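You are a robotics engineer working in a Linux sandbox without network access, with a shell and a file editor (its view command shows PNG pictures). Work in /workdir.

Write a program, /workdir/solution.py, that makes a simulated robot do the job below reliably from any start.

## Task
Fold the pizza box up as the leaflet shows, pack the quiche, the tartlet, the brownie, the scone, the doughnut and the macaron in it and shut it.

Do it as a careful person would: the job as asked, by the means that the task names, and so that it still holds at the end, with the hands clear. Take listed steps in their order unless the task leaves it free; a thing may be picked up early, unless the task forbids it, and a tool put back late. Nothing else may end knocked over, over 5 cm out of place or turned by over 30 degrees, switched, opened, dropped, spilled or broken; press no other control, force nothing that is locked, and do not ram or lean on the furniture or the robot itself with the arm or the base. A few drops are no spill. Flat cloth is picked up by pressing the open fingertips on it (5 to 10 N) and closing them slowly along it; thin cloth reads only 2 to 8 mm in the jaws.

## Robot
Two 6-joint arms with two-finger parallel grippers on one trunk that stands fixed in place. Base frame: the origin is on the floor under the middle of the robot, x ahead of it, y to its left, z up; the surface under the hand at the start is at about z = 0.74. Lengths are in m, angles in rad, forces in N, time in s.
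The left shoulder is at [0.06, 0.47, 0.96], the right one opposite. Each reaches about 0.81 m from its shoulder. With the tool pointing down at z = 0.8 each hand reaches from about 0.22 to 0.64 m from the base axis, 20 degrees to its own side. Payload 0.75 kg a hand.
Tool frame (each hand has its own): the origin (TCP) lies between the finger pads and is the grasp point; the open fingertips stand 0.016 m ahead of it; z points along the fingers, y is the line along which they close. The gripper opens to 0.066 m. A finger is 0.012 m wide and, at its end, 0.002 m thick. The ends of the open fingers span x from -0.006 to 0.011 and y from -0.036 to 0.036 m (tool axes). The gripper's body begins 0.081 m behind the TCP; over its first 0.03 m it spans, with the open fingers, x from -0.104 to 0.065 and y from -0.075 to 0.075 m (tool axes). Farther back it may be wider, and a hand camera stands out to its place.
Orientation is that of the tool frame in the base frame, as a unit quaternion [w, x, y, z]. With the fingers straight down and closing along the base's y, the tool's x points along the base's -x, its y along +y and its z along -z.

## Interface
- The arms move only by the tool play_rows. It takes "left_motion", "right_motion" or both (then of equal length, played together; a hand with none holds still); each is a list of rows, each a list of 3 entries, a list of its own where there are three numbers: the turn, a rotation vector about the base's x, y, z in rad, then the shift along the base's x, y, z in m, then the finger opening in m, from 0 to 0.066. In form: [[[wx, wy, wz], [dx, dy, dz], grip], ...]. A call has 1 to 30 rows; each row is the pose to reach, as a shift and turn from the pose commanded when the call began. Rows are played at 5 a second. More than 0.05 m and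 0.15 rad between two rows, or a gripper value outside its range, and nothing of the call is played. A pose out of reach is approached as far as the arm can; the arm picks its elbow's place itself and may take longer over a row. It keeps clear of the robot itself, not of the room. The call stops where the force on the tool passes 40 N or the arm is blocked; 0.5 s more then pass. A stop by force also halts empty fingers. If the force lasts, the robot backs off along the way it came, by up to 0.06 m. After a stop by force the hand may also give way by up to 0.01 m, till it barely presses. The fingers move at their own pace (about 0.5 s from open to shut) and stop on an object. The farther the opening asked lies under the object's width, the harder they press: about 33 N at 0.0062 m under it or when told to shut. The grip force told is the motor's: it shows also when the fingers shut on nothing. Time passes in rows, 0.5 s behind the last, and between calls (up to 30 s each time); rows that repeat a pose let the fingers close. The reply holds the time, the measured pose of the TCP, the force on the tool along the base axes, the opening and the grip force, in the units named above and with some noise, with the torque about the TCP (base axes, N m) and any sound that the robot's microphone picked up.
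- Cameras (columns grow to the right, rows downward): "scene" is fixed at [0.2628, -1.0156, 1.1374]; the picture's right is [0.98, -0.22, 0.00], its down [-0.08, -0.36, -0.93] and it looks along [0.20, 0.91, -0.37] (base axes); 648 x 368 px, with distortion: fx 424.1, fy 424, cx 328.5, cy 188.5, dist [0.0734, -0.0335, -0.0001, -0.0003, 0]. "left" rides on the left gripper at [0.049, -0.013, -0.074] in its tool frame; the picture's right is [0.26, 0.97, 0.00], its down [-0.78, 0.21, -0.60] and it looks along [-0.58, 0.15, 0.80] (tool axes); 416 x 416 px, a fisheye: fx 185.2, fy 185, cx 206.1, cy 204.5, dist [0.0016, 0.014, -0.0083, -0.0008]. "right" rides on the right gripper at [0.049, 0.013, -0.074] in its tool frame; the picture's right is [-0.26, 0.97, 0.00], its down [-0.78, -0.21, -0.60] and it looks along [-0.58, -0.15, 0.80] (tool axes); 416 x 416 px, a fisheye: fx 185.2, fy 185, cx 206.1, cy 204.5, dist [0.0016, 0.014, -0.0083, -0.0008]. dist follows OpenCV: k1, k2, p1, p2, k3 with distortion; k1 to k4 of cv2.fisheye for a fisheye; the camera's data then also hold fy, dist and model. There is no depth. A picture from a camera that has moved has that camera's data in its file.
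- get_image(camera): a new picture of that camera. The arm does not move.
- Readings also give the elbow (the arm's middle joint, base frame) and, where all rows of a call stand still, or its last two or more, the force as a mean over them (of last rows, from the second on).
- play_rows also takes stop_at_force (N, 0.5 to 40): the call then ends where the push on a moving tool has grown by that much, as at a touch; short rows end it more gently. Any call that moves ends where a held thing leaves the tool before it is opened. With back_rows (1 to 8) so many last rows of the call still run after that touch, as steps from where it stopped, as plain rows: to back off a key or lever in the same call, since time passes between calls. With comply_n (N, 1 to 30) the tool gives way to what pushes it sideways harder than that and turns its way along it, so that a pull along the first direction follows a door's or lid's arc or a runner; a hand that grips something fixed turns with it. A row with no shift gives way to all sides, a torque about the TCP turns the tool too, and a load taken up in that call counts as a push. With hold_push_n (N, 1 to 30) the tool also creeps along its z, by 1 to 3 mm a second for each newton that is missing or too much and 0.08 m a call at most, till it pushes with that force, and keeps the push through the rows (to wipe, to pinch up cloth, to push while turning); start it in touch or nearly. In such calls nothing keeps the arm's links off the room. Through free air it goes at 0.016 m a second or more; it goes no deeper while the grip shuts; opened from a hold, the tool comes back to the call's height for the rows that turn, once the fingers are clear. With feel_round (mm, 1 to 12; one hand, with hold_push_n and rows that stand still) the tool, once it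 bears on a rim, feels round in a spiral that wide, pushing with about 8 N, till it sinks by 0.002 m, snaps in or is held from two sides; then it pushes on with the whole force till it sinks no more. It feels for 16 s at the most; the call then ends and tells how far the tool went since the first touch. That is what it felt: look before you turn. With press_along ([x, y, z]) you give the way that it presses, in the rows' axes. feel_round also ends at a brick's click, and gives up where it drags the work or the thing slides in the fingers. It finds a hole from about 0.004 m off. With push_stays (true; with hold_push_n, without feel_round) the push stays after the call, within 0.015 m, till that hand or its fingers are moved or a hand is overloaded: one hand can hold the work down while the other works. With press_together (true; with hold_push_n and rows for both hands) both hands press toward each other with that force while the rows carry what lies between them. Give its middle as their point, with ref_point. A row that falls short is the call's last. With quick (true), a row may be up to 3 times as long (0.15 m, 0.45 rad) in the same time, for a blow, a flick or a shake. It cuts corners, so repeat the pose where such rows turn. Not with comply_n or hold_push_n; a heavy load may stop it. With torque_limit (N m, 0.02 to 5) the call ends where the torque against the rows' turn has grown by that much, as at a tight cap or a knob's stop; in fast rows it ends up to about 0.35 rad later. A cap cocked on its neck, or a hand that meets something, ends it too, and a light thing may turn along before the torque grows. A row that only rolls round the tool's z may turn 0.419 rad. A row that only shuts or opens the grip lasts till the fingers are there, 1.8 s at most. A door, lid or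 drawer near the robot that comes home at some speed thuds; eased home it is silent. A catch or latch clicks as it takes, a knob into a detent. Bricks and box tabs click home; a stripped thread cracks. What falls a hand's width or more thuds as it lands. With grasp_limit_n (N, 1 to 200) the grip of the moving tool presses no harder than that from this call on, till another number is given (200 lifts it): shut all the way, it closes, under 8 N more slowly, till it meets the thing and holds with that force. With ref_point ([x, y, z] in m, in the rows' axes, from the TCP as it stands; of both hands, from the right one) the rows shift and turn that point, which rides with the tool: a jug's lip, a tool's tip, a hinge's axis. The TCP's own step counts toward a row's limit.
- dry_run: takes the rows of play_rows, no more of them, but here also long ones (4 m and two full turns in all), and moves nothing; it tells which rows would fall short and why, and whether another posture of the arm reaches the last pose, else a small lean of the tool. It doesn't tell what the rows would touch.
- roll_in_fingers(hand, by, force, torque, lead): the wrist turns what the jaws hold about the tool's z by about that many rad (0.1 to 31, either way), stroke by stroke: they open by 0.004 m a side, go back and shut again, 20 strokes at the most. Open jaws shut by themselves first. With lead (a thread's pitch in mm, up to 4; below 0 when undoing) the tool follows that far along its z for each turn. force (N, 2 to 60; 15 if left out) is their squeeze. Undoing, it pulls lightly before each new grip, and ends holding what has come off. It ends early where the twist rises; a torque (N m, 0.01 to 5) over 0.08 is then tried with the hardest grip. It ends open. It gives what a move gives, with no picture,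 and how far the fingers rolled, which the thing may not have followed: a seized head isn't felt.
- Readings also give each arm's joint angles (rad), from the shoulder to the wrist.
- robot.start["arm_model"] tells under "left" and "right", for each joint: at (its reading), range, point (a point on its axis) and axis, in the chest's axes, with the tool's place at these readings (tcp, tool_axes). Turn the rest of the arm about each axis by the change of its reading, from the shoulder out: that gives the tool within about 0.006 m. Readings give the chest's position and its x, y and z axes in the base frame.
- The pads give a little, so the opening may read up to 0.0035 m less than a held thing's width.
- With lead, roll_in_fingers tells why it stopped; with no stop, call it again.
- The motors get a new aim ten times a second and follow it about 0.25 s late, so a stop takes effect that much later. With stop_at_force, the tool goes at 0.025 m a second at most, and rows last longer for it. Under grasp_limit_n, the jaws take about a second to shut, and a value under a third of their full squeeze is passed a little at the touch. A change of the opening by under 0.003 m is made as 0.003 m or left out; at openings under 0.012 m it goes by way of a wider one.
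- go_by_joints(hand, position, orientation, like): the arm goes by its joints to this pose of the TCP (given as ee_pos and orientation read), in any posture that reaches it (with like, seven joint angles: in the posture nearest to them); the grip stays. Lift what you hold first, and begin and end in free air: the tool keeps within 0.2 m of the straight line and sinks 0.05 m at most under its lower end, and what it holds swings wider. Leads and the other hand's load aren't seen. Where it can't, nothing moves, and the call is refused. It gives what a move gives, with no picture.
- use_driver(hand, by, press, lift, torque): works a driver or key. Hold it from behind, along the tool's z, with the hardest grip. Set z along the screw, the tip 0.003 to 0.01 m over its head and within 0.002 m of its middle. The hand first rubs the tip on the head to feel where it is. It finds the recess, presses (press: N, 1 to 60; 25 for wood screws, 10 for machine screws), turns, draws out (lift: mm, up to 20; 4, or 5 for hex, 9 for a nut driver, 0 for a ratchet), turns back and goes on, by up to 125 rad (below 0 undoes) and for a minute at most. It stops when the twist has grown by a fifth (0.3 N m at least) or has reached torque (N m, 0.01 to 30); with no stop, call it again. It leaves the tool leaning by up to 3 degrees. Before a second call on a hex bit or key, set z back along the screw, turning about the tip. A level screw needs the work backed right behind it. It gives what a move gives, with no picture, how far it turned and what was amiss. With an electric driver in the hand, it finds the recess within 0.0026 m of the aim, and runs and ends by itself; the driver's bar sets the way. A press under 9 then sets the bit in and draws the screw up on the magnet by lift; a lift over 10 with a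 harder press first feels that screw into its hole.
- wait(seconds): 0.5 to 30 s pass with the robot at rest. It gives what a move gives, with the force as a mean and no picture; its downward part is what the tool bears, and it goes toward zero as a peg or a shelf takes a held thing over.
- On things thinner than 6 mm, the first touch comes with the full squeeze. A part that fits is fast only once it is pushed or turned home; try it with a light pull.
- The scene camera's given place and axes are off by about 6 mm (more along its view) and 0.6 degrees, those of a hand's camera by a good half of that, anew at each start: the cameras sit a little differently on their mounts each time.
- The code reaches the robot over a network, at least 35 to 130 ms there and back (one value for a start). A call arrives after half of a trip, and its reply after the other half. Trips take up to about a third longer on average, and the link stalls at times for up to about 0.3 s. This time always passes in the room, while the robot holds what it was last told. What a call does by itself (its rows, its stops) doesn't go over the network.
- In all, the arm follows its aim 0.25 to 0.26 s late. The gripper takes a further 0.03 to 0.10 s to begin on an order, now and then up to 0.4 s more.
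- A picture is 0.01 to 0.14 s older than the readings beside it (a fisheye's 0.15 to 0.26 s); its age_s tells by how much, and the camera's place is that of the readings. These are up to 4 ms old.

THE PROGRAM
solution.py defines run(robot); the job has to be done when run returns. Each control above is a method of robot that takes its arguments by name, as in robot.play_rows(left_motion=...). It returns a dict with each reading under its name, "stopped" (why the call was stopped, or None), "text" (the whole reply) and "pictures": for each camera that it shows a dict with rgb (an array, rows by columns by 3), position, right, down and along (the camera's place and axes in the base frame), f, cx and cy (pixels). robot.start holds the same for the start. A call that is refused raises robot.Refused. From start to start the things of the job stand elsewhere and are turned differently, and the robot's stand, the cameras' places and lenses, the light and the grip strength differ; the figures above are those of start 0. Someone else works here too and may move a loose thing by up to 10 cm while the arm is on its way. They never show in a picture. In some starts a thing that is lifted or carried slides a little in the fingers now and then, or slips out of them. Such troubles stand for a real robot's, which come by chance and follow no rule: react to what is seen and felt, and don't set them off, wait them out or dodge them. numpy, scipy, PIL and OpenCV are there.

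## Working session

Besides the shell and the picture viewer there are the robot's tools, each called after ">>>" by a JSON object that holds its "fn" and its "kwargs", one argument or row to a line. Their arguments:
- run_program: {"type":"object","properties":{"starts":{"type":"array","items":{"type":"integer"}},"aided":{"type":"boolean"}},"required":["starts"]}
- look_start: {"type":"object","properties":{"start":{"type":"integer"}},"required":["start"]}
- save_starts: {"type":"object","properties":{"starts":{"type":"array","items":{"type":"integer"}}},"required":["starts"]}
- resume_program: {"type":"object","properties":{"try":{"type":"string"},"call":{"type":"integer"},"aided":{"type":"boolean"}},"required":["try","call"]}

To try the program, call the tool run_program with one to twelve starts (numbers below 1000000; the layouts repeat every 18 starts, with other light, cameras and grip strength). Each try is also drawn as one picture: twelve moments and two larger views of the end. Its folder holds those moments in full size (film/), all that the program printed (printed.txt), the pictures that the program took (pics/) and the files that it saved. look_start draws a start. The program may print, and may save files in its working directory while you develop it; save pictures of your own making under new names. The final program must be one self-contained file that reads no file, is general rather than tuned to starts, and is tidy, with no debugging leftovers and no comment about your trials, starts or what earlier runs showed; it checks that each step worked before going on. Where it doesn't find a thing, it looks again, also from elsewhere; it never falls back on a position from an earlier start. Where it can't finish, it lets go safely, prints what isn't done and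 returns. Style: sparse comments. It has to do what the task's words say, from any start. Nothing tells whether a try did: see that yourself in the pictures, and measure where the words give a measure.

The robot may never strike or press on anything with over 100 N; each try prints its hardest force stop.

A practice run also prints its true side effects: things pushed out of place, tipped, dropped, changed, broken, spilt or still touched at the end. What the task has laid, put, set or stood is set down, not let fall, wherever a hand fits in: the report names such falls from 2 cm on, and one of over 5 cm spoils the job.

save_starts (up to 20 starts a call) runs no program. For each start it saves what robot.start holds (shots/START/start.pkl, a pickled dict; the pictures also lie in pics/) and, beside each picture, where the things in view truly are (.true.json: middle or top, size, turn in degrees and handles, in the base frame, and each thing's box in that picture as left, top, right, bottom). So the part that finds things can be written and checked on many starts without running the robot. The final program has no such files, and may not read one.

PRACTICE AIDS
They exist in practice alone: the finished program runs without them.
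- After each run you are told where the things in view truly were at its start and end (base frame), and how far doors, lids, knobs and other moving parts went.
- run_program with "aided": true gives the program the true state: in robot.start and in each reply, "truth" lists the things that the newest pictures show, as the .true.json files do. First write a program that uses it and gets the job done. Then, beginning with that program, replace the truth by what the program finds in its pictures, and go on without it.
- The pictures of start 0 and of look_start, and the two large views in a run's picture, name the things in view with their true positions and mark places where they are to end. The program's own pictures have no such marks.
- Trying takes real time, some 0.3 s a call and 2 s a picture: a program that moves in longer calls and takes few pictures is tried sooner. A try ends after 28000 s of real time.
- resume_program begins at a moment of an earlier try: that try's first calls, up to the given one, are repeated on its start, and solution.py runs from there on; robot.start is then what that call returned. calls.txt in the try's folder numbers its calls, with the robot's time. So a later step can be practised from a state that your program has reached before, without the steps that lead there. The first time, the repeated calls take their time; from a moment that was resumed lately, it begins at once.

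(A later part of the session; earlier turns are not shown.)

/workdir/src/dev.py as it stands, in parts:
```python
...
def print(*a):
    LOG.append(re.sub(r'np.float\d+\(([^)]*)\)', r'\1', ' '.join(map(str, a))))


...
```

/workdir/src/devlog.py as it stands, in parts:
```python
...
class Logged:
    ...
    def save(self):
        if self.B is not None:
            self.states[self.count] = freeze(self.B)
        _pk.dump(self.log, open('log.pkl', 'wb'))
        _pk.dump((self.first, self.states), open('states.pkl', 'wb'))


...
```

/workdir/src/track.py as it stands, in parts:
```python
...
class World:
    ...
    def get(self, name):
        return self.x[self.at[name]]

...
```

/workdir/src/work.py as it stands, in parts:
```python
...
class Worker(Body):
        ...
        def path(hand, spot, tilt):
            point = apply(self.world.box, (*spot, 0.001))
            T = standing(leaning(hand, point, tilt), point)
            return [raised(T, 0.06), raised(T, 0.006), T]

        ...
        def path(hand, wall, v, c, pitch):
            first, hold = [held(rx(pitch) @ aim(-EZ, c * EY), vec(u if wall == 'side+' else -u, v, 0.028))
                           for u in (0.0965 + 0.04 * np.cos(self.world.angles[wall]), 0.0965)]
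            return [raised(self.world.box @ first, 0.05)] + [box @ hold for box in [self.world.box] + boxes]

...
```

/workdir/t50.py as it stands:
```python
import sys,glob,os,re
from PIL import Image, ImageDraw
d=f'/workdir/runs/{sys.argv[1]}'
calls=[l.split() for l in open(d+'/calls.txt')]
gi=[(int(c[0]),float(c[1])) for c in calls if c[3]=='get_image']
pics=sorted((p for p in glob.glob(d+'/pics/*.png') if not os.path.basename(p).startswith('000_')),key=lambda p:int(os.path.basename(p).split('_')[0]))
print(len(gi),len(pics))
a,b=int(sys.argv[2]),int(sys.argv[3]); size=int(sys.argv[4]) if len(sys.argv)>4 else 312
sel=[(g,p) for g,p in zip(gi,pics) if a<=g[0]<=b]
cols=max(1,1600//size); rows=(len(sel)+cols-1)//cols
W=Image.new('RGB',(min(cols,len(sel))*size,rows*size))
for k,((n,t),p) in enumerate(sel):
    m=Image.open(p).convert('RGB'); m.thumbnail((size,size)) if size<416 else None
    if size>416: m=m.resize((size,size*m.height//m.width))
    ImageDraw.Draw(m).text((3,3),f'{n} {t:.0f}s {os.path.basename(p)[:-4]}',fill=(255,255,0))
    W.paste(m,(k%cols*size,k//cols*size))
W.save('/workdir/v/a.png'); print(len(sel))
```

>>> {"fn": "run_program", "kwargs": {
  "starts": [182,183,184,185,186,187]
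}}

```text
start 182: the program ran to its end; ended at 1412 s after 908 calls; force stops 1, the hardest at 40 N; side effects: none; picture: runs/155_start182/film.png
truly, at the start (base frame, m): pizza box middle [0.435, -0.268, 0.741], turned 176.0 degrees; quiche middle [0.49, 0.216, 0.759], turned -126.0 degrees; pizza box inside top [0.435, -0.27, 0.743], turned 176.0 degrees; tartlet middle [0.442, 0.15, 0.759], turned -126.0 degrees; brownie middle [0.557, 0.168, 0.76], turned -126.0 degrees; scone middle [0.508, 0.102, 0.763], turned -126.0 degrees; doughnut middle [0.623, 0.12, 0.761], turned -126.0 degrees; macaron middle [0.575, 0.053, 0.761], turned -126.0 degrees; pizza box right front ear middle [0.322, -0.133, 0.741], turned to -0.0 degrees (shut 90.0, open 0.0); pizza box wall top middle [0.445, -0.114, 0.741], turned to -0.0 degrees (shut 90.0, open 0.0); pizza box front wall middle [0.443, -0.142, 0.741], turned to -0.0 degrees (shut 90.0, open 0.0); pizza box inner wall middle [0.447, -0.086, 0.741], turned to 0.0 degrees (shut 90.0, open 0.0); pizza box right side middle [0.313, -0.26, 0.741], turned to 0.0 degrees (shut 90.0, open 0.0); pizza box left front ear middle [0.564, -0.149, 0.741], turned to -0.0 degrees (shut 90.0, open 0.0); pastry board middle [0.533, 0.135, 0.745], turned -126.0 degrees; pizza box right back ear middle [0.305, -0.386, 0.741], turned to 0.0 degrees (shut 90.0, open 0.0)
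truly, at the end (base frame, m): pizza box middle [0.357, -0.039, 0.741], turned -179.0 degrees; pizza box inside top [0.357, -0.041, 0.743], turned -179.0 degrees; pizza box back wall middle [0.358, -0.142, 0.767], turned to 87.6 degrees (shut 90.0, open 0.0); pizza box wall top middle [0.356, 0.059, 0.792], turned to 89.5 degrees (shut 90.0, open 0.0); pizza box lid middle [0.357, -0.046, 0.788], turned to 94.4 degrees (shut 90.0, open 0.0); pizza box front wall middle [0.356, 0.063, 0.767], turned to 89.4 degrees (shut 90.0, open 0.0); pizza box right lid wing middle [0.266, -0.045, 0.768], turned to 91.5 degrees (shut 90.0, open 0.0); pizza box inner wall middle [0.356, 0.055, 0.767], turned to 89.6 degrees (shut 90.0, open 0.0); pizza box right side middle [0.26, -0.04, 0.767], turned to 89.6 degrees (shut 90.0, open 0.0); pastry board middle [0.533, 0.135, 0.745], turned -126.0 degrees; pizza box left side middle [0.454, -0.038, 0.767], turned to 89.6 degrees (shut 90.0, open 0.0)
truly, parts that move: pizza box right front ear turns from 90 (shut) to 0 (open) degrees: -0 at the start, -7.3 to 169.7 on the way, 89.6 at the end; pizza box wall top turns from 90 (shut) to 0 (open) degrees: -0 at the start, -0.3 to 96.3 on the way, 89.5 at the end; pizza box front wall turns from 90 (shut) to 0 (open) degrees: -0 at the start, -1.4 to 91.3 on the way, 89.4 at the end; pizza box inner wall turns from 90 (shut) to 0 (open) degrees: 0 at the start, 0 to 109.7 on the way, 89.6 at the end; pizza box right side turns from 90 (shut) to 0 (open) degrees: 0 at the start, 0 to 138.1 on the way, 89.6 at the end; pizza box left front ear turns from 90 (shut) to 0 (open) degrees: -0 at the start, -12 to 172 on the way, 89.6 at the end; pizza box right back ear turns from 90 (shut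) to 0 (open) degrees: 0 at the start, -7.3 to 172 on the way, 89.4 at the end; pizza box left side turns from 90 (shut) to 0 (open) degrees: 0 at the start, 0 to 140.3 on the way, 89.6 at the end
folding the wing-: stopped in row 2 (right hand): the force on the tool passed its limit at 40 N (the readings are from after the stop); the commanded pose is now the measured one
The box is folded, packed and shut.

start 183: the program ran to its end; ended at 1162 s after 703 calls; force stops 0; side effects: none; picture: runs/155_start183/film.png
truly, at the start (base frame, m): pizza box middle [0.415, -0.166, 0.741], turned 151.0 degrees; quiche middle [0.541, 0.125, 0.759], turned 76.0 degrees; pizza box inside top [0.415, -0.168, 0.743], turned 151.0 degrees; tartlet middle [0.561, 0.205, 0.759], turned 76.0 degrees; brownie middle [0.461, 0.145, 0.76], turned 76.0 degrees; scone middle [0.481, 0.225, 0.763], turned 76.0 degrees; doughnut middle [0.382, 0.165, 0.761], turned 76.0 degrees; macaron middle [0.402, 0.245, 0.761], turned 76.0 degrees; pizza box right side middle [0.309, -0.108, 0.741], turned to 0.0 degrees (shut 90.0, open 0.0); pizza box right front ear middle [0.371, 0.004, 0.741], turned to 0.0 degrees (shut 90.0, open 0.0); pizza box front wall middle [0.477, -0.055, 0.741], turned to -0.0 degrees (shut 90.0, open 0.0); pizza box wall top middle [0.49, -0.03, 0.741], turned to -0.0 degrees (shut 90.0, open 0.0); pizza box inner wall middle [0.504, -0.006, 0.741], turned to 0.0 degrees (shut 90.0, open 0.0); pizza box right back ear middle [0.248, -0.218, 0.741], turned to 0.0 degrees (shut 90.0, open 0.0); pizza box back wall middle [0.354, -0.277, 0.741], turned to -0.0 degrees (shut 90.0, open 0.0); pastry board middle [0.471, 0.185, 0.745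], turned 76.0 degrees
truly, at the end (base frame, m): pizza box middle [0.364, -0.054, 0.741], turned 179.0 degrees; pizza box inside top [0.364, -0.055, 0.743], turned 179.0 degrees; pizza box back wall middle [0.362, -0.156, 0.767], turned to 87.6 degrees (shut 90.0, open 0.0); pastry board middle [0.471, 0.185, 0.745], turned 76.0 degrees; pizza box lid middle [0.364, -0.061, 0.788], turned to 94.4 degrees (shut 90.0, open 0.0); pizza box right lid wing middle [0.272, -0.056, 0.768], turned to 90.8 degrees (shut 90.0, open 0.0); pizza box wall top middle [0.366, 0.045, 0.792], turned to 89.9 degrees (shut 90.0, open 0.0); pizza box right front ear middle [0.299, 0.046, 0.767], turned to 89.6 degrees (shut 90.0, open 0.0); pizza box right side middle [0.267, -0.051, 0.767], turned to 89.6 degrees (shut 90.0, open 0.0); pizza box front wall middle [0.366, 0.048, 0.767], turned to 89.4 degrees (shut 90.0, open 0.0); pizza box inner wall middle [0.366, 0.041, 0.767], turned to 89.2 degrees (shut 90.0, open 0.0); pizza box left side middle [0.461, -0.056, 0.767], turned to 89.6 degrees (shut 90.0, open 0.0)
truly, parts that move: pizza box right side turns from 90 (shut) to 0 (open) degrees: 0 at the start, 0 to 138.5 on the way, 89.6 at the end; pizza box right front ear turns from 90 (shut) to 0 (open) degrees: 0 at the start, -8.1 to 172 on the way, 89.6 at the end; pizza box front wall turns from 90 (shut) to 0 (open) degrees: -0 at the start, -0 to 91.1 on the way, 89.4 at the end; pizza box wall top turns from 90 (shut) to 0 (open) degrees: -0 at the start, -0.2 to 98.6 on the way, 89.9 at the end; pizza box inner wall turns from 90 (shut) to 0 (open) degrees: 0 at the start, 0 to 110.2 on the way, 89.2 at the end; pizza box right back ear turns from 90 (shut) to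 0 (open) degrees: 0 at the start, -8.1 to 172 on the way, 89.4 at the end; pizza box back wall turns from 90 (shut) to 0 (open) degrees: -0 at the start, -2.2 to 90.5 on the way, 87.6 at the end; pizza box left side turns from 90 (shut) to 0 (open) degrees: 0 at the start, 0 to 137.8 on the way, 89.6 at the end
The box is folded, packed and shut.

start 184: the program ran to its end; ended at 1295 s after 805 calls; force stops 1, the hardest at 41 N; side effects: none; picture: runs/155_start184/film.png
truly, at the start (base frame, m): pizza box middle [0.445, -0.257, 0.741], turned -155.0 degrees; quiche middle [0.6, 0.196, 0.759], turned 101.0 degrees; pizza box inside top [0.445, -0.259, 0.743], turned -155.0 degrees; tartlet middle [0.583, 0.276, 0.759], turned 101.0 degrees; brownie middle [0.519, 0.179, 0.76], turned 101.0 degrees; scone middle [0.503, 0.26, 0.763], turned 101.0 degrees; doughnut middle [0.439, 0.163, 0.761], turned 101.0 degrees; macaron middle [0.423, 0.243, 0.761], turned 101.0 degrees; pizza box inner wall middle [0.368, -0.091, 0.741], turned to 0.0 degrees (shut 90.0, open 0.0); pastry board middle [0.511, 0.219, 0.745], turned 101.0 degrees; pizza box wall top middle [0.38, -0.116, 0.741], turned to -0.0 degrees (shut 90.0, open 0.0); pizza box front wall middle [0.392, -0.142, 0.741], turned to -0.0 degrees (shut 90.0, open 0.0); pizza box right front ear middle [0.281, -0.192, 0.741], turned to -0.0 degrees (shut 90.0, open 0.0); pizza box left front ear middle [0.502, -0.091, 0.741], turned to -0.0 degrees (shut 90.0, open 0.0); pizza box right side middle [0.334, -0.308, 0.741], turned to 0.0 degrees (shut 90.0, open 0.0); pizza box left side middle [0.555, -0.206, 0.741], turned to 0.0 degrees (shut 90.0, open 0.0)
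truly, at the end (base frame, m): pizza box inside top [0.362, -0.042, 0.743], turned 179.0 degrees; pizza box back wall middle [0.361, -0.143, 0.767], turned to 87.6 degrees (shut 90.0, open 0.0); pizza box wall top middle [0.364, 0.058, 0.792], turned to 90.2 degrees (shut 90.0, open 0.0); pastry board middle [0.511, 0.219, 0.745], turned 101.0 degrees; pizza box front wall middle [0.364, 0.062, 0.767], turned to 89.4 degrees (shut 90.0, open 0.0); pizza box lid middle [0.362, -0.047, 0.788], turned to 94.3 degrees (shut 90.0, open 0.0); pizza box inner wall middle [0.364, 0.055, 0.767], turned to 89.0 degrees (shut 90.0, open 0.0); pizza box right lid wing middle [0.271, -0.043, 0.768], turned to 91.5 degrees (shut 90.0, open 0.0); pizza box right side middle [0.266, -0.039, 0.767], turned to 89.6 degrees (shut 90.0, open 0.0); pizza box left side middle [0.459, -0.042, 0.767], turned to 89.6 degrees (shut 90.0, open 0.0)
truly, parts that move: pizza box inner wall turns from 90 (shut) to 0 (open) degrees: 0 at the start, -0.2 to 110.9 on the way, 89 at the end; pizza box wall top turns from 90 (shut) to 0 (open) degrees: -0 at the start, -0.3 to 96.8 on the way, 90.2 at the end; pizza box front wall turns from 90 (shut) to 0 (open) degrees: -0 at the start, -2.4 to 91 on the way, 89.4 at the end; pizza box right front ear turns from 90 (shut) to 0 (open) degrees: -0 at the start, -7.6 to 170.7 on the way, 89.6 at the end; pizza box left front ear turns from 90 (shut) to 0 (open) degrees: -0 at the start, -8.8 to 172 on the way, 89.6 at the end; pizza box right side turns from 90 (shut) to 0 (open) degrees: 0 at the start, 0 to 138.2 on the way, 89.6 at the end; pizza box left side turns from 90 (shut) to 0 (open) degrees: 0 at the start, 0 to 138.8 on the way, 89.6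 at the end; pizza box back wall turns from 90 (shut) to 0 (open) degrees: -0 at the start, -0.6 to 90.6 on the way, 87.6 at the end
folding the wing+: stopped in row 4 (right hand): the force on the tool passed its limit at 41 N (the readings are from after the stop); the commanded pose is now the measured one
The box is folded, packed and shut.

start 185: the program ran to its end; ended at 1274 s after 823 calls; force stops 0; side effects: bake doughnut broken; picture: runs/155_start185/film.png
truly, at the start (base frame, m): pizza box middle [0.439, -0.247, 0.741], turned -169.0 degrees; quiche middle [0.44, 0.303, 0.759], turned -122.0 degrees; pizza box inside top [0.44, -0.249, 0.743], turned -169.0 degrees; tartlet middle [0.397, 0.233, 0.759], turned -122.0 degrees; brownie middle [0.51, 0.26, 0.76], turned -122.0 degrees; scone middle [0.467, 0.19, 0.763], turned -122.0 degrees; doughnut middle [0.58, 0.217, 0.761], turned -122.0 degrees; macaron middle [0.537, 0.147, 0.761], turned -122.0 degrees; pizza box right front ear middle [0.295, -0.146, 0.741], turned to -0.0 degrees (shut 90.0, open 0.0); pizza box wall top middle [0.409, -0.095, 0.741], turned to -0.0 degrees (shut 90.0, open 0.0); pizza box inner wall middle [0.404, -0.068, 0.741], turned to 0.0 degrees (shut 90.0, open 0.0); pizza box front wall middle [0.415, -0.123, 0.741], turned to -0.0 degrees (shut 90.0, open 0.0); pastry board middle [0.489, 0.225, 0.745], turned -122.0 degrees; pizza box right side middle [0.32, -0.271, 0.741], turned to 0.0 degrees (shut 90.0, open 0.0); pizza box left front ear middle [0.534, -0.098, 0.741], turned to -0.0 degrees (shut 90.0, open 0.0); pizza box left side middle [0.559, -0.224, 0.741], turned to 0.0 degrees (shut 90.0, open 0.0)
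truly, at the end (base frame, m): pizza box inside top [0.364, -0.025, 0.743], turned 178.0 degrees; pizza box back wall middle [0.361, -0.126, 0.767], turned to 87.6 degrees (shut 90.0, open 0.0); pizza box right front ear middle [0.299, 0.077, 0.767], turned to 89.6 degrees (shut 90.0, open 0.0); pizza box wall top middle [0.367, 0.075, 0.792], turned to 89.9 degrees (shut 90.0, open 0.0); pastry board middle [0.492, 0.233, 0.745], turned -120.0 degrees; pizza box front wall middle [0.367, 0.079, 0.767], turned to 89.4 degrees (shut 90.0, open 0.0); pizza box inner wall middle [0.367, 0.071, 0.767], turned to 89.3 degrees (shut 90.0, open 0.0); pizza box lid middle [0.364, -0.03, 0.788], turned to 94.3 degrees (shut 90.0, open 0.0); pizza box lid flap middle [0.367, 0.067, 0.764], turned to 85.4 degrees (shut 90.0, open 0.0); pizza box right lid wing middle [0.273, -0.025, 0.768], turned to 93.7 degrees (shut 90.0, open 0.0); pizza box right side middle [0.267, -0.02, 0.767], turned to 89.6 degrees (shut 90.0, open 0.0); pizza box left side middle [0.461, -0.026, 0.767], turned to 89.6 degrees (shut 90.0, open 0.0)
truly, parts that move: pizza box right front ear turns from 90 (shut) to 0 (open) degrees: -0 at the start, -6.4 to 172 on the way, 89.6 at the end; pizza box wall top turns from 90 (shut) to 0 (open) degrees: -0 at the start, -0.3 to 95.6 on the way, 89.9 at the end; pizza box inner wall turns from 90 (shut) to 0 (open) degrees: 0 at the start, 0 to 109 on the way, 89.3 at the end; pizza box front wall turns from 90 (shut) to 0 (open) degrees: -0 at the start, -1.2 to 91.3 on the way, 89.4 at the end; pizza box right side turns from 90 (shut) to 0 (open) degrees: 0 at the start, 0 to 137.7 on the way, 89.6 at the end; pizza box left front ear turns from 90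 (shut) to 0 (open) degrees: -0 at the start, -6.9 to 172 on the way, 89.6 at the end; pizza box left side turns from 90 (shut) to 0 (open) degrees: 0 at the start, 0 to 137.9 on the way, 89.6 at the end; pizza box back wall turns from 90 (shut) to 0 (open) degrees: -0 at the start, -2 to 90.5 on the way, 87.6 at the end
packing the doughnut: it has slipped from the fingers
The box is folded, packed and shut.

start 186: the program ran to its end; ended at 1291 s after 812 calls; force stops 0; side effects: none; picture: runs/155_start186/film.png
truly, at the start (base frame, m): pizza box middle [0.497, -0.192, 0.741], turned -169.0 degrees; quiche middle [0.533, 0.101, 0.759], turned 4.0 degrees; pizza box inside top [0.497, -0.193, 0.743], turned -169.0 degrees; tartlet middle [0.615, 0.106, 0.759], turned 4.0 degrees; brownie middle [0.528, 0.183, 0.76], turned 4.0 degrees; scone middle [0.61, 0.188, 0.763], turned 4.0 degrees; doughnut middle [0.523, 0.265, 0.761], turned 4.0 degrees; macaron middle [0.604, 0.27, 0.761], turned 4.0 degrees; pizza box right front ear middle [0.353, -0.09, 0.741], turned to -0.0 degrees (shut 90.0, open 0.0); pizza box right side middle [0.378, -0.215, 0.741], turned to 0.0 degrees (shut 90.0, open 0.0); pizza box wall top middle [0.467, -0.039, 0.741], turned to -0.0 degrees (shut 90.0, open 0.0); pizza box inner wall middle [0.461, -0.012, 0.741], turned to 0.0 degrees (shut 90.0, open 0.0); pizza box front wall middle [0.472, -0.067, 0.741], turned to -0.0 degrees (shut 90.0, open 0.0); pizza box right back ear middle [0.402, -0.339, 0.741], turned to 0.0 degrees (shut 90.0, open 0.0); pizza box left front ear middle [0.591, -0.043, 0.741], turned to -0.0 degrees (shut 90.0, open 0.0); pizza box back wall middle [0.522, -0.316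, 0.741], turned to -0.0 degrees (shut 90.0, open 0.0)
truly, at the end (base frame, m): pizza box middle [0.366, -0.048, 0.741], turned 179.0 degrees; pizza box inside top [0.366, -0.05, 0.743], turned 179.0 degrees; pizza box back wall middle [0.365, -0.151, 0.767], turned to 87.6 degrees (shut 90.0, open 0.0); pizza box wall top middle [0.367, 0.05, 0.791], turned to 93.6 degrees (shut 90.0, open 0.0); pizza box lid middle [0.366, -0.055, 0.788], turned to 94.4 degrees (shut 90.0, open 0.0); pizza box right lid wing middle [0.274, -0.052, 0.768], turned to 89.9 degrees (shut 90.0, open 0.0); pizza box right side middle [0.269, -0.047, 0.767], turned to 89.6 degrees (shut 90.0, open 0.0); pizza box front wall middle [0.367, 0.053, 0.767], turned to 89.5 degrees (shut 90.0, open 0.0); pizza box inner wall middle [0.367, 0.046, 0.766], turned to 85.6 degrees (shut 90.0, open 0.0); pizza box lid flap middle [0.367, 0.042, 0.764], turned to 85.4 degrees (shut 90.0, open 0.0); pastry board middle [0.569, 0.185, 0.745], turned 4.0 degrees; pizza box left side middle [0.463, -0.049, 0.767], turned to 89.6 degrees (shut 90.0, open 0.0)
truly, parts that move: pizza box right front ear turns from 90 (shut) to 0 (open) degrees: -0 at the start, -5.9 to 171.9 on the way, 89.6 at the end; pizza box right side turns from 90 (shut) to 0 (open) degrees: 0 at the start, 0 to 137.4 on the way, 89.6 at the end; pizza box wall top turns from 90 (shut) to 0 (open) degrees: -0 at the start, -0.3 to 96.4 on the way, 93.6 at the end; pizza box inner wall turns from 90 (shut) to 0 (open) degrees: 0 at the start, 0 to 109.6 on the way, 85.6 at the end; pizza box front wall turns from 90 (shut) to 0 (open) degrees: -0 at the start, -0 to 91.1 on the way, 89.5 at the end; pizza box right back ear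 turns from 90 (shut) to 0 (open) degrees: 0 at the start, -5.9 to 172 on the way, 89.4 at the end; pizza box left front ear turns from 90 (shut) to 0 (open) degrees: -0 at the start, -7 to 172 on the way, 89.6 at the end; pizza box back wall turns from 90 (shut) to 0 (open) degrees: -0 at the start, -1.5 to 90.5 on the way, 87.6 at the end
The box is folded, packed and shut.

start 187: the program ran to its end; ended at 1271 s after 761 calls; force stops 0; side effects: none; picture: runs/155_start187/film.png
truly, at the start (base frame, m): pizza box middle [0.384, -0.092, 0.741], turned -148.0 degrees; quiche middle [0.605, 0.345, 0.759], turned 154.0 degrees; pizza box inside top [0.385, -0.094, 0.743], turned -148.0 degrees; tartlet middle [0.532, 0.382, 0.759], turned 154.0 degrees; brownie middle [0.569, 0.272, 0.76], turned 154.0 degrees; scone middle [0.496, 0.308, 0.763], turned 154.0 degrees; doughnut middle [0.533, 0.198, 0.761], turned 154.0 degrees; macaron middle [0.459, 0.235, 0.761], turned 154.0 degrees; pizza box right front ear middle [0.214, -0.047, 0.741], turned to -0.0 degrees (shut 90.0, open 0.0); pizza box front wall middle [0.318, 0.016, 0.741], turned to -0.0 degrees (shut 90.0, open 0.0); pizza box right side middle [0.28, -0.156, 0.741], turned to 0.0 degrees (shut 90.0, open 0.0); pizza box wall top middle [0.303, 0.04, 0.741], turned to -0.0 degrees (shut 90.0, open 0.0); pastry board middle [0.532, 0.29, 0.745], turned 154.0 degrees; pizza box inner wall middle [0.288, 0.064, 0.741], turned to 0.0 degrees (shut 90.0, open 0.0); pizza box left front ear middle [0.421, 0.08, 0.741], turned to -0.0 degrees (shut 90.0, open 0.0); pizza box left side middle [0.488, -0.028, 0.741], turned to 0.0 degrees (shut 90.0, open 0.0)
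truly, at the end (base frame, m): pizza box middle [0.378, -0.048, 0.741], turned 179.0 degrees; pizza box inside top [0.378, -0.05, 0.743], turned 179.0 degrees; pizza box right back ear middle [0.308, -0.145, 0.767], turned to 89.5 degrees (shut 90.0, open 0.0); pizza box back wall middle [0.376, -0.151, 0.767], turned to 87.6 degrees (shut 90.0, open 0.0); pastry board middle [0.532, 0.29, 0.745], turned 154.0 degrees; pizza box lid middle [0.378, -0.055, 0.788], turned to 94.3 degrees (shut 90.0, open 0.0); pizza box right lid wing middle [0.287, -0.051, 0.768], turned to 92.9 degrees (shut 90.0, open 0.0); pizza box wall top middle [0.38, 0.05, 0.792], turned to 89.1 degrees (shut 90.0, open 0.0); pizza box right side middle [0.281, -0.046, 0.767], turned to 89.6 degrees (shut 90.0, open 0.0); pizza box front wall middle [0.38, 0.054, 0.767], turned to 89.4 degrees (shut 90.0, open 0.0); pizza box inner wall middle [0.38, 0.046, 0.767], turned to 90.1 degrees (shut 90.0, open 0.0); pizza box left side middle [0.475, -0.05, 0.767], turned to 89.6 degrees (shut 90.0, open 0.0)
truly, parts that move: pizza box right front ear turns from 90 (shut) to 0 (open) degrees: -0 at the start, -14 to 172 on the way, 89.6 at the end; pizza box front wall turns from 90 (shut) to 0 (open) degrees: -0 at the start, -0.5 to 91.1 on the way, 89.4 at the end; pizza box right side turns from 90 (shut) to 0 (open) degrees: 0 at the start, 0 to 141.3 on the way, 89.6 at the end; pizza box wall top turns from 90 (shut) to 0 (open) degrees: -0 at the start, -0.3 to 98.1 on the way, 89.1 at the end; pizza box inner wall turns from 90 (shut) to 0 (open) degrees: 0 at the start, 0 to 110.2 on the way, 90.1 at the end; pizza box left front ear turns from 90 (shut) to 0 (open) degrees: -0 at the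 start, -7.5 to 172 on the way, 89.6 at the end; pizza box left side turns from 90 (shut) to 0 (open) degrees: 0 at the start, 0 to 138.2 on the way, 89.6 at the end; pizza box back wall turns from 90 (shut) to 0 (open) degrees: -0 at the start, -1.6 to 90.5 on the way, 87.6 at the end
The box is folded, packed and shut.
```

```bash
cd /workdir; tail -135 runs/155_start185/calls.txt | head -100 | awk '{printf "%s %s %s|", $1,$2,substr($4,1,4)} END {print ""}'; tail -3 runs/155_start185/calls.txt; python3 t50.py 155_start185 722 775 400
```

```text
689 1050.7 get_|690 1051.8 play|691 1053.6 play|692 1054.4 play|693 1057.2 play|694 1061.7 play|695 1061.8 get_|696 1062.8 play|697 1064.8 play|698 1067.4 play|699 1067.5 get_|700 1070.6 go_b|701 1071.8 play|702 1071.9 get_|703 1072.8 play|704 1072.9 get_|705 1073.8 play|706 1075.7 play|707 1076.4 play|708 1079.3 play|709 1083.5 play|710 1083.6 get_|711 1084.6 play|712 1086.6 play|713 1089.2 play|714 1089.2 get_|715 1091.7 go_b|716 1093.0 play|717 1093.0 get_|718 1093.8 play|719 1093.9 get_|720 1094.7 play|721 1096.6 play|722 1097.4 play|723 1098.1 play|724 1100.8 play|725 1105.0 play|726 1107.2 go_b|727 1108.0 play|728 1108.0 get_|729 1110.4 go_b|730 1111.2 play|731 1111.2 get_|732 1113.9 go_b|733 1114.7 play|734 1114.7 get_|735 1116.4 go_b|736 1117.2 play|737 1117.2 get_|738 1120.0 go_b|739 1120.8 play|740 1120.9 get_|741 1121.8 play|742 1121.9 get_|743 1122.8 play|744 1124.5 play|745 1125.3 play|746 1128.2 play|747 1132.4 play|748 1132.4 get_|749 1133.5 play|750 1135.5 play|751 1138.0 play|752 1138.1 get_|753 1140.5 go_b|754 1141.8 play|755 1141.8 get_|756 1142.7 play|757 1142.7 get_|758 1143.5 play|759 1145.3 play|760 1146.2 play|761 1148.6 play|762 1152.5 play|763 1152.6 get_|764 1153.7 play|765 1155.7 play|766 1158.2 play|767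 1158.3 get_|768 1160.7 go_b|769 1161.4 play|770 1161.5 get_|771 1162.5 play|772 1163.3 play|773 1164.0 play|774 1165.5 play|775 1166.5 play|776 1169.1 go_b|777 1170.4 play|778 1171.5 play|779 1172.5 play|780 1174.7 play|781 1177.1 play|782 1179.3 play|783 1181.6 play|784 1183.8 play|785 1186.0 play|786 1188.3 play|787 1189.7 play|788 1191.9 play|
821 1270.7 s play_rows
822 1273.1 s go_by_joints
823 1273.9 s play_rows
141 141
13
```

View /workdir/v/a.png

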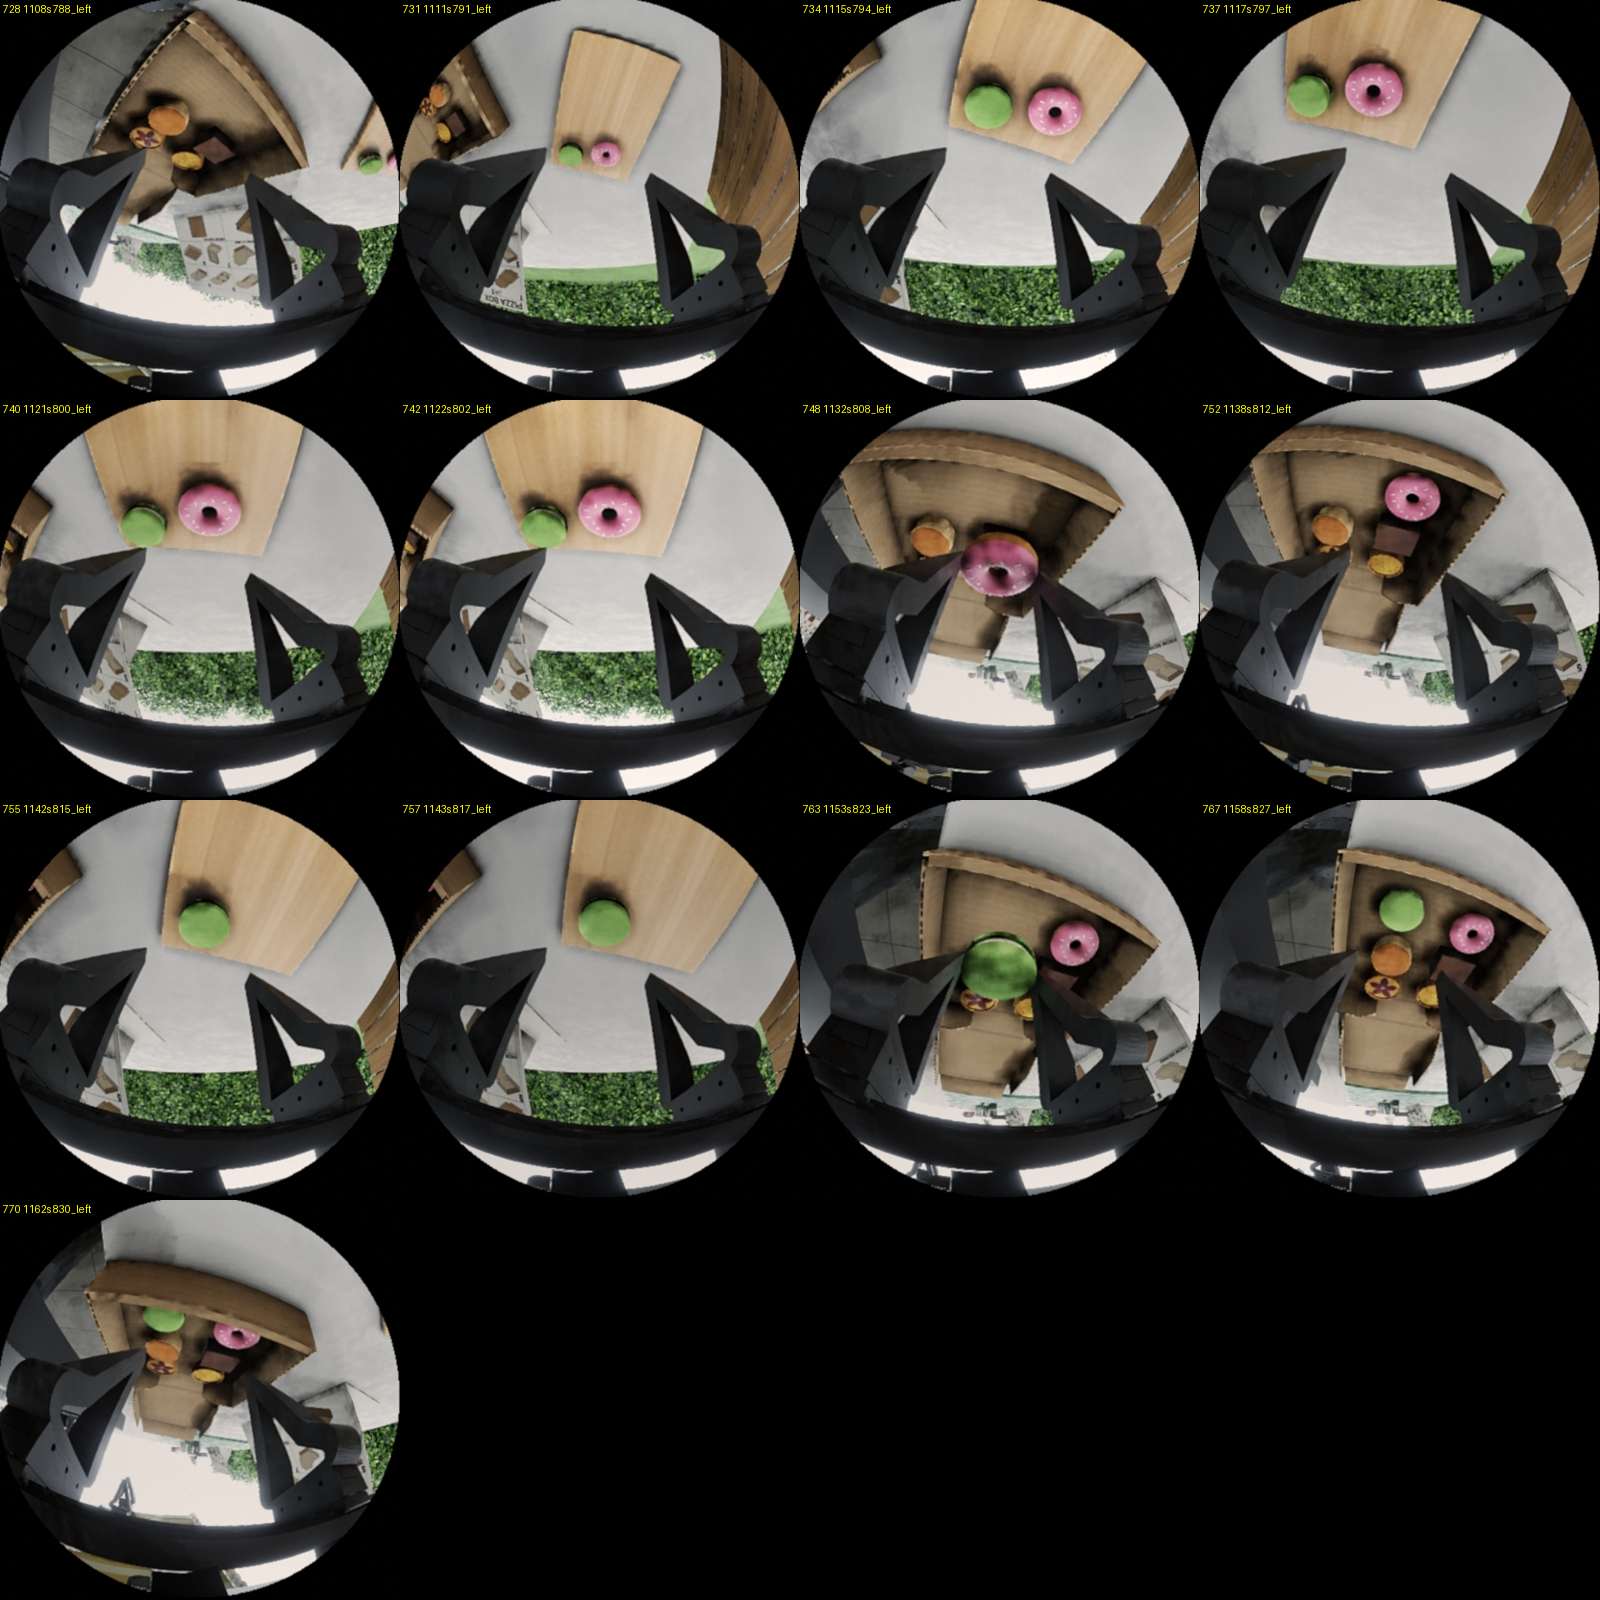

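```bash
cd /workdir; python3 t50.py 155_start185 700 731 400; grep -c . runs/155_start185/calls.txt; sed -n '715,727p' runs/155_start185/calls.txt; cat runs/155_start185/pics/779_left.json | head -c 900; ls runs/155_start185/pics | sed -n '/77[0-9]_/p;/78[0-9]_/p' | tr '\n' ' '
```

```text
141 141
8
823
715 1091.7 s go_by_joints
716 1093.0 s play_rows
717 1093.0 s get_image
718 1093.8 s play_rows
719 1093.9 s get_image
720 1094.7 s play_rows
721 1096.6 s play_rows
722 1097.4 s play_rows
723 1098.1 s play_rows
724 1100.8 s play_rows
725 1105.0 s play_rows
726 1107.2 s go_by_joints
727 1108.0 s play_rows
773_left.json 773_left.png 776_left.json 776_left.png 778_left.json 778_left.png 788_left.json 788_left.png cat: runs/155_start185/pics/779_left.json: No such file or directory
```

View /workdir/v/a.png

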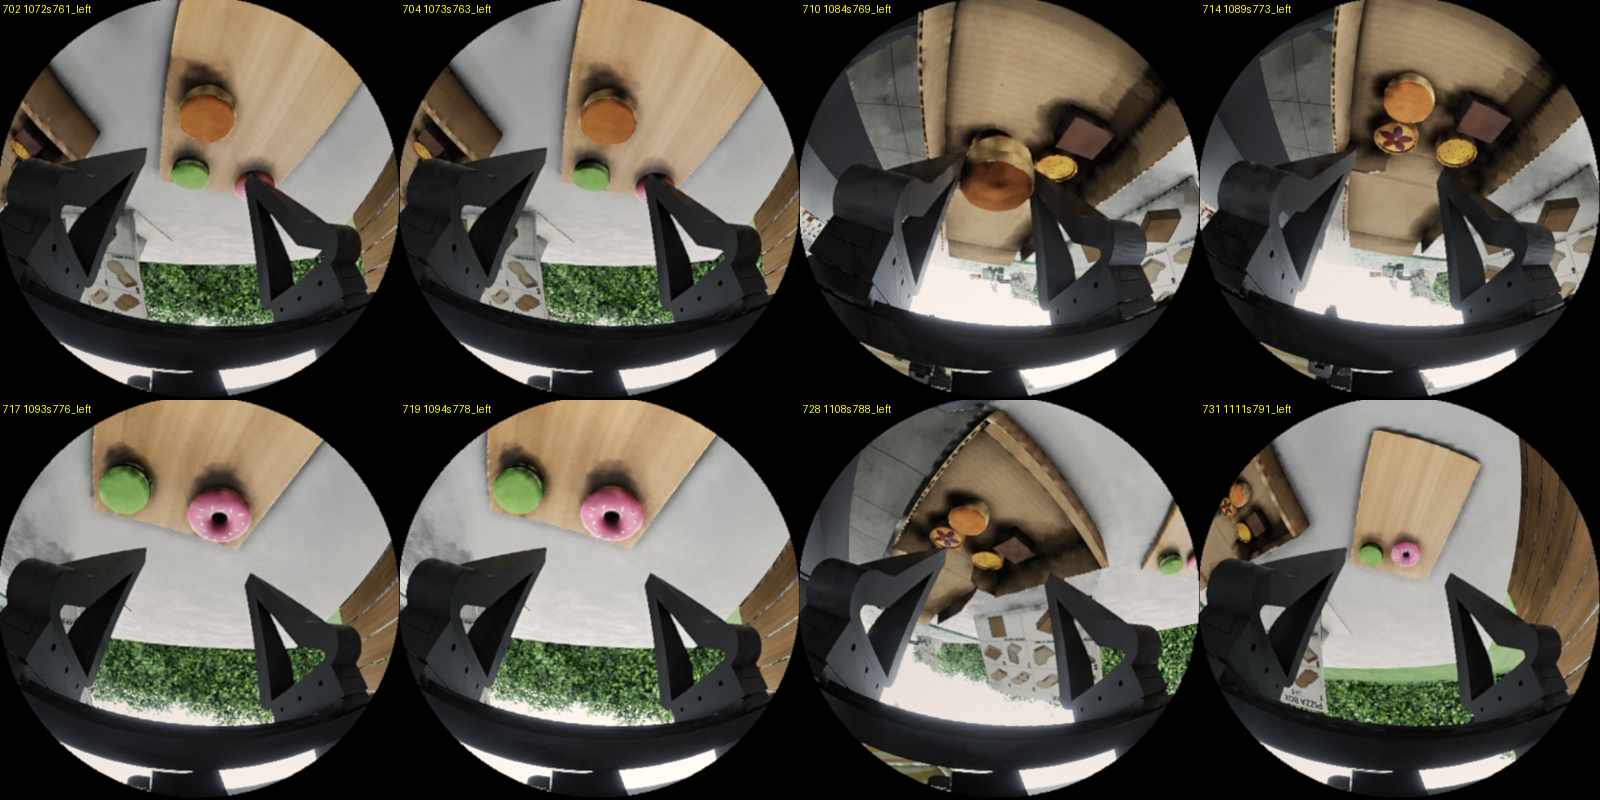

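```bash
cd /workdir; cat > solution.py <<'E'
import numpy as np
def show(r):
    print({k: np.round(v, 4).tolist() for k, v in r.items() if k.startswith('left_') and 'joint' not in k and 'elbow' not in k})
    for t in r.get('truth', []):
        if any(n in str(t.get('name')) for n in ('doughnut', 'macaron', 'board')):
            print('   ', {k: v for k, v in t.items() if k not in ('box', 'size', 'handles')})
def run(robot):
    show(robot.start)
    show(robot.get_image(camera='left'))
    show(robot.get_image(camera='scene'))
    for up in (0.025, 0.035):
        robot.play_rows(left_motion=[[[0, 0, 0], [0, 0, up * k], 0.066] for k in (0.5, 1, 1)])
        show(robot.get_image(camera='left'))
E
python3 - <<'E'
import glob,os,json,numpy as np,cv2
from PIL import Image
for d in sorted(glob.glob('/workdir/runs/15[45]_start*')):
    calls=[l.split() for l in open(d+'/calls.txt')]
    gi=[int(c[0]) for c in calls if c[3]=='get_image']
    pics=sorted((p for p in glob.glob(d+'/pics/*.png') if not os.path.basename(p).startswith('000_')),key=lambda p:int(os.path.basename(p).split('_')[0]))
    out=[]
    ncorr=[]
    for i in range(1,len(gi)-1):
        if gi[i]-gi[i-1]==2 and pics[i].endswith('left.png') and pics[i-1].endswith('left.png') and gi[i]>550:
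            ncorr.append(gi[i+1]-gi[i]-5)
            r=[]
            for p in pics[i-1:i+1]:
                a=np.array(Image.open(p).convert('RGB'));h=cv2.cvtColor(a,cv2.COLOR_RGB2HSV)
                m=((h[...,0]>150)&(h[...,0]<177)&(h[...,1]>60)&(h[...,2]>90))[60:170,150:270]
                if m.sum()>1200:
                    ys,xs=np.nonzero(m); r.append((int(np.mean(np.percentile(xs,[1,99]))+150),int(np.mean(np.percentile(ys,[1,99]))+60)))
            if len(r)==2: out.append((gi[i],r))
    print(d[-3:],ncorr,out)
E
sed -n '/    def move/,/^    def [a-z_]*(self.*):$/p' src/work.py | head -40
```

```text
170 [2, 1, 0, 1, 1, 1] [(714, [(223, 114), (224, 118)])]
171 [0, 0, 2, 0, 1, 2] [(762, [(221, 107), (219, 114)])]
172 [1, 0, 1, 1, 2, 2] [(664, [(212, 119), (216, 115)])]
173 [0, 0, 2, 0, 2, 0] [(723, [(236, 108), (227, 120)])]
174 [0, 1, 0, 0, 2, 2] [(638, [(219, 102), (221, 108)])]
175 [0, 2, 2, 0, 2, 0] [(692, [(222, 114), (224, 119)])]
176 [0, 0, 2, 1, 1, 2] [(680, [(215, 117), (217, 121)])]
177 [0, 2, 0, 1, 2, 1] [(678, [(223, 112), (219, 119)])]
178 [0, 2, 2, 2, 1, 0] [(706, [(219, 124), (220, 129)])]
179 [1, 0, 2, 2, 2, 2] [(636, [(221, 122), (220, 126)])]
180 [0, 2, 2, 2, 2, 2] [(673, [(214, 110), (214, 111)])]
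181 [0, 1, 2, 1, 0, 2] [(659, [(228, 106), (222, 107)])]
182 [1, 0, 2, 0, 2, 0, 0] [(806, [(236, 102), (225, 113)]), (824, [(217, 106), (218, 111)])]
183 [0, 0, 1, 2, 1, 1] [(621, [(216, 120), (214, 121)])]
184 [0, 1, 0, 0, 2, 1] [(721, [(214, 113), (218, 117)])]
185 [1, 2, 1, 1, 4, 1, 1] [(719, [(228, 120), (220, 118)]), (742, [(217, 113), (217, 115)])]
186 [0, 2, -3, 0, 1, 1, -3, 2] [(726, [(213, 116), (216, 117)])]
187 [0, 1, 2, 1, 2, 1] [(679, [(220, 123), (220, 124)])]
```

>>> {"fn": "resume_program", "kwargs": {
  "try": "155_start185",
  "call": 721,
  "aided": true
}}

```text
start 185: the program ran to its end; ended at 1099 s after 6 calls; force stops 0; side effects: bake doughnut broken; picture: runs/156_start185/film.png
truly, at the start (base frame, m): pizza box middle [0.439, -0.247, 0.741], turned -169.0 degrees; quiche middle [0.44, 0.303, 0.759], turned -122.0 degrees; pizza box inside top [0.44, -0.249, 0.743], turned -169.0 degrees; tartlet middle [0.397, 0.233, 0.759], turned -122.0 degrees; brownie middle [0.51, 0.26, 0.76], turned -122.0 degrees; scone middle [0.467, 0.19, 0.763], turned -122.0 degrees; doughnut middle [0.58, 0.217, 0.761], turned -122.0 degrees; macaron middle [0.537, 0.147, 0.761], turned -122.0 degrees; pizza box right front ear middle [0.295, -0.146, 0.741], turned to -0.0 degrees (shut 90.0, open 0.0); pizza box wall top middle [0.409, -0.095, 0.741], turned to -0.0 degrees (shut 90.0, open 0.0); pizza box inner wall middle [0.404, -0.068, 0.741], turned to 0.0 degrees (shut 90.0, open 0.0); pizza box front wall middle [0.415, -0.123, 0.741], turned to -0.0 degrees (shut 90.0, open 0.0); pastry board middle [0.489, 0.225, 0.745], turned -122.0 degrees; pizza box right side middle [0.32, -0.271, 0.741], turned to 0.0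 degrees (shut 90.0, open 0.0); pizza box left front ear middle [0.534, -0.098, 0.741], turned to -0.0 degrees (shut 90.0, open 0.0); pizza box left side middle [0.559, -0.224, 0.741], turned to 0.0 degrees (shut 90.0, open 0.0)
truly, at the end (base frame, m): pizza box middle [0.359, -0.044, 0.741], turned -180.0 degrees; quiche middle [0.396, -0.101, 0.752], turned -145.0 degrees; pizza box inside top [0.359, -0.045, 0.743], turned -180.0 degrees; tartlet middle [0.323, -0.106, 0.752], turned -126.0 degrees; brownie middle [0.398, -0.047, 0.753], turned -180.0 degrees; scone middle [0.322, -0.054, 0.756], turned -178.0 degrees; doughnut middle [0.547, 0.205, 0.76], turned -122.0 degrees; macaron middle [0.537, 0.147, 0.761], turned -122.0 degrees; pastry board middle [0.489, 0.225, 0.745], turned -122.0 degrees; pizza box right lid wing middle [0.27, -0.287, 0.795], turned to 94.2 degrees (shut 90.0, open 0.0); pizza box lid flap middle [0.361, -0.388, 0.816], turned to 59.6 degrees (shut 90.0, open 0.0); pizza box lid middle [0.36, -0.288, 0.775], turned to -1.3 degrees (shut 90.0, open 0.0); pizza box left lid wing middle [0.45, -0.287, 0.795], turned to 96.0 degrees (shut 90.0, open 0.0); pizza box wall top middle [0.359, 0.055, 0.792], turned to 90.0 degrees (shut 90.0, open 0.0); pizza box front wall middle [0.359, 0.058, 0.767], turned to 89.4 degrees (shut 90.0, open 0.0); pizza box inner wall middle [0.359, 0.051, 0.767], turned to 89.2 degrees (shut 90.0, open 0.0)
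truly, parts that move: pizza box right front ear turns from 90 (shut) to 0 (open) degrees: -0 at the start, -6.4 to 172 on the way, 89.6 at the end; pizza box wall top turns from 90 (shut) to 0 (open) degrees: -0 at the start, -0.3 to 95.6 on the way, 90 at the end; pizza box inner wall turns from 90 (shut) to 0 (open) degrees: 0 at the start, 0 to 109 on the way, 89.2 at the end; pizza box front wall turns from 90 (shut) to 0 (open) degrees: -0 at the start, -1.2 to 91.3 on the way, 89.4 at the end; pizza box right side turns from 90 (shut) to 0 (open) degrees: 0 at the start, 0 to 137.7 on the way, 89.3 at the end; pizza box left front ear turns from 90 (shut) to 0 (open) degrees: -0 at the start, -6.9 to 172 on the way, 89.6 at the end; pizza box left side turns from 90 (shut) to 0 (open) degrees: 0 at the start, 0 to 137.9 on the way, 89.3 at the end; pizza box back wall turns from 90 (shut) to 0 (open) degrees: -0 at the start, -2 to 14.1 on the way, 14.1 at the end
{'left_ee_pos': [0.5809, 0.2138, 0.7754], 'left_orientation': [0.201, 0.283, 0.938, -0.02], 'left_wrist_force': [-1.5, -0.4, 11.3], 'left_ft_torque': [-0.35, 0.13, 0.03], 'left_grip_width': 0.066, 'left_finger_force': 0.0}
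    {'name': 'doughnut', 'centre': [0.555, 0.2, 0.762], 'yaw': -122.0, 'tilt': 16, 'foot_top_z': [0.742, 0.782]}
    {'name': 'macaron', 'centre': [0.537, 0.147, 0.761], 'yaw': -122.0, 'tilt': 0, 'foot_top_z': [0.75, 0.772]}
    {'name': 'pastry board', 'centre': [0.489, 0.225, 0.745], 'yaw': -122.0, 'tilt': 0, 'foot_top_z': [0.74, 0.75]}
{}
    {'name': 'doughnut', 'centre': [0.555, 0.2, 0.762], 'yaw': -122.0, 'tilt': 16, 'foot_top_z': [0.742, 0.782]}
    {'name': 'macaron', 'centre': [0.537, 0.147, 0.761], 'yaw': -122.0, 'tilt': 0, 'foot_top_z': [0.75, 0.772]}
    {'name': 'pastry board', 'centre': [0.489, 0.225, 0.745], 'yaw': -122.0, 'tilt': 0, 'foot_top_z': [0.74, 0.75]}
{}
    {'name': 'doughnut', 'centre': [0.555, 0.2, 0.762], 'yaw': -122.0, 'tilt': 16, 'foot_top_z': [0.742, 0.782]}
    {'name': 'macaron', 'centre': [0.537, 0.147, 0.761], 'yaw': -122.0, 'tilt': 0, 'foot_top_z': [0.75, 0.772]}
    {'name': 'pastry board', 'centre': [0.489, 0.225, 0.745], 'yaw': -122.0, 'tilt': 0, 'foot_top_z': [0.74, 0.75]}
{}
    {'name': 'doughnut', 'centre': [0.548, 0.205, 0.759], 'yaw': -122.0, 'tilt': 2, 'foot_top_z': [0.747, 0.77]}
    {'name': 'macaron', 'centre': [0.537, 0.147, 0.761], 'yaw': -122.0, 'tilt': 0, 'foot_top_z': [0.75, 0.772]}
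    {'name': 'pastry board', 'centre': [0.489, 0.225, 0.745], 'yaw': -122.0, 'tilt': 0, 'foot_top_z': [0.74, 0.75]}
{}
    {'name': 'doughnut', 'centre': [0.547, 0.205, 0.76], 'yaw': -122.0, 'tilt': 1, 'foot_top_z': [0.748, 0.771]}
    {'name': 'macaron', 'centre': [0.537, 0.147, 0.761], 'yaw': -122.0, 'tilt': 0, 'foot_top_z': [0.75, 0.772]}
    {'name': 'pastry board', 'centre': [0.489, 0.225, 0.745], 'yaw': -122.0, 'tilt': 0, 'foot_top_z': [0.74, 0.75]}
```

```bash
cd /workdir; cp sol_154.py solution.py
```

```text
(no output)
```

```bash
cd /workdir; ls runs/156_start185/pics; python3 - <<'E'
import glob,os
from PIL import Image
ps=sorted(glob.glob('/workdir/runs/156_start185/pics/*left.png'))[-3:]
ps=['/workdir/runs/155_start185/pics/778_left.png']+ps
W=Image.new('RGB',(4*416,416))
for k,p in enumerate(ps): W.paste(Image.open(p).convert('RGB'),(k*416,0))
W.save('/workdir/v/a.png'); print(ps)
E
grep -n "def move" -A22 src/work.py src/arm.py | cut -d- -f3- | head -40; grep -n "def play" -A36 src/work.py | cut -d- -f2- ; grep -n "def picture" -A10 src/work.py | cut -d- -f2-
```

```text
782_left.json
782_left.png
783_scene.json
783_scene.png
785_left.json
785_left.png
787_left.json
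787_left.png
['/workdir/runs/155_start185/pics/778_left.png', '/workdir/runs/156_start185/pics/782_left.png', '/workdir/runs/156_start185/pics/785_left.png', '/workdir/runs/156_start185/pics/787_left.png']
src/arm.py:201:    def move(self, hand, T, grip=None, step=0.03, exact=None, **options):
        """A straight move through free air; with `exact`, the fingertips end within about that of their place."""
        arm = self.arm[hand]
        poses = line(arm.goal, T, step)
        if exact and len(poses) > 1:
            poses.insert(-1, blend(poses[-2], T, 0.75))
        self.play(hand, poses, grip, free=True, **options)
        for _ in range(2 if exact else 0):
            if self.miss(hand) > exact:
                self.play(hand, [T], free=True)

    def miss(self, hand):
        arm = self.arm[hand]
        tips = [TIP + s * arm.width / 2 * EY for s in (-1, 1)]
        return np.linalg.norm(apply(arm.pose, tips) - apply(arm.goal, tips), axis=1).max()

    def room(self, hand, poses, width=OPEN, skip=(), tips=0, frames=None):
        """The least gap to anything, leaving out the panels `skip` and the first `tips` spheres of each finger."""
        spheres = np.vstack([balls(hand, T, w)[2 * tips:] for T, w in zip(poses, np.broadcast_to(width, len(poses)))])
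        other, frames = self.arm[OTHER[hand]], frames or self.world.frames()
        gaps = [slab_gap(spheres, frames[n], PANELS[n][3]) for n in NAMES if n not in skip]
        gaps += [(spheres[:, 2] - spheres[:, 3]).min() - TABLE, deck_gap(spheres)]
        gaps += [gap(spheres, balls(other.hand, other.pose, other.width)) - 0.01]
```

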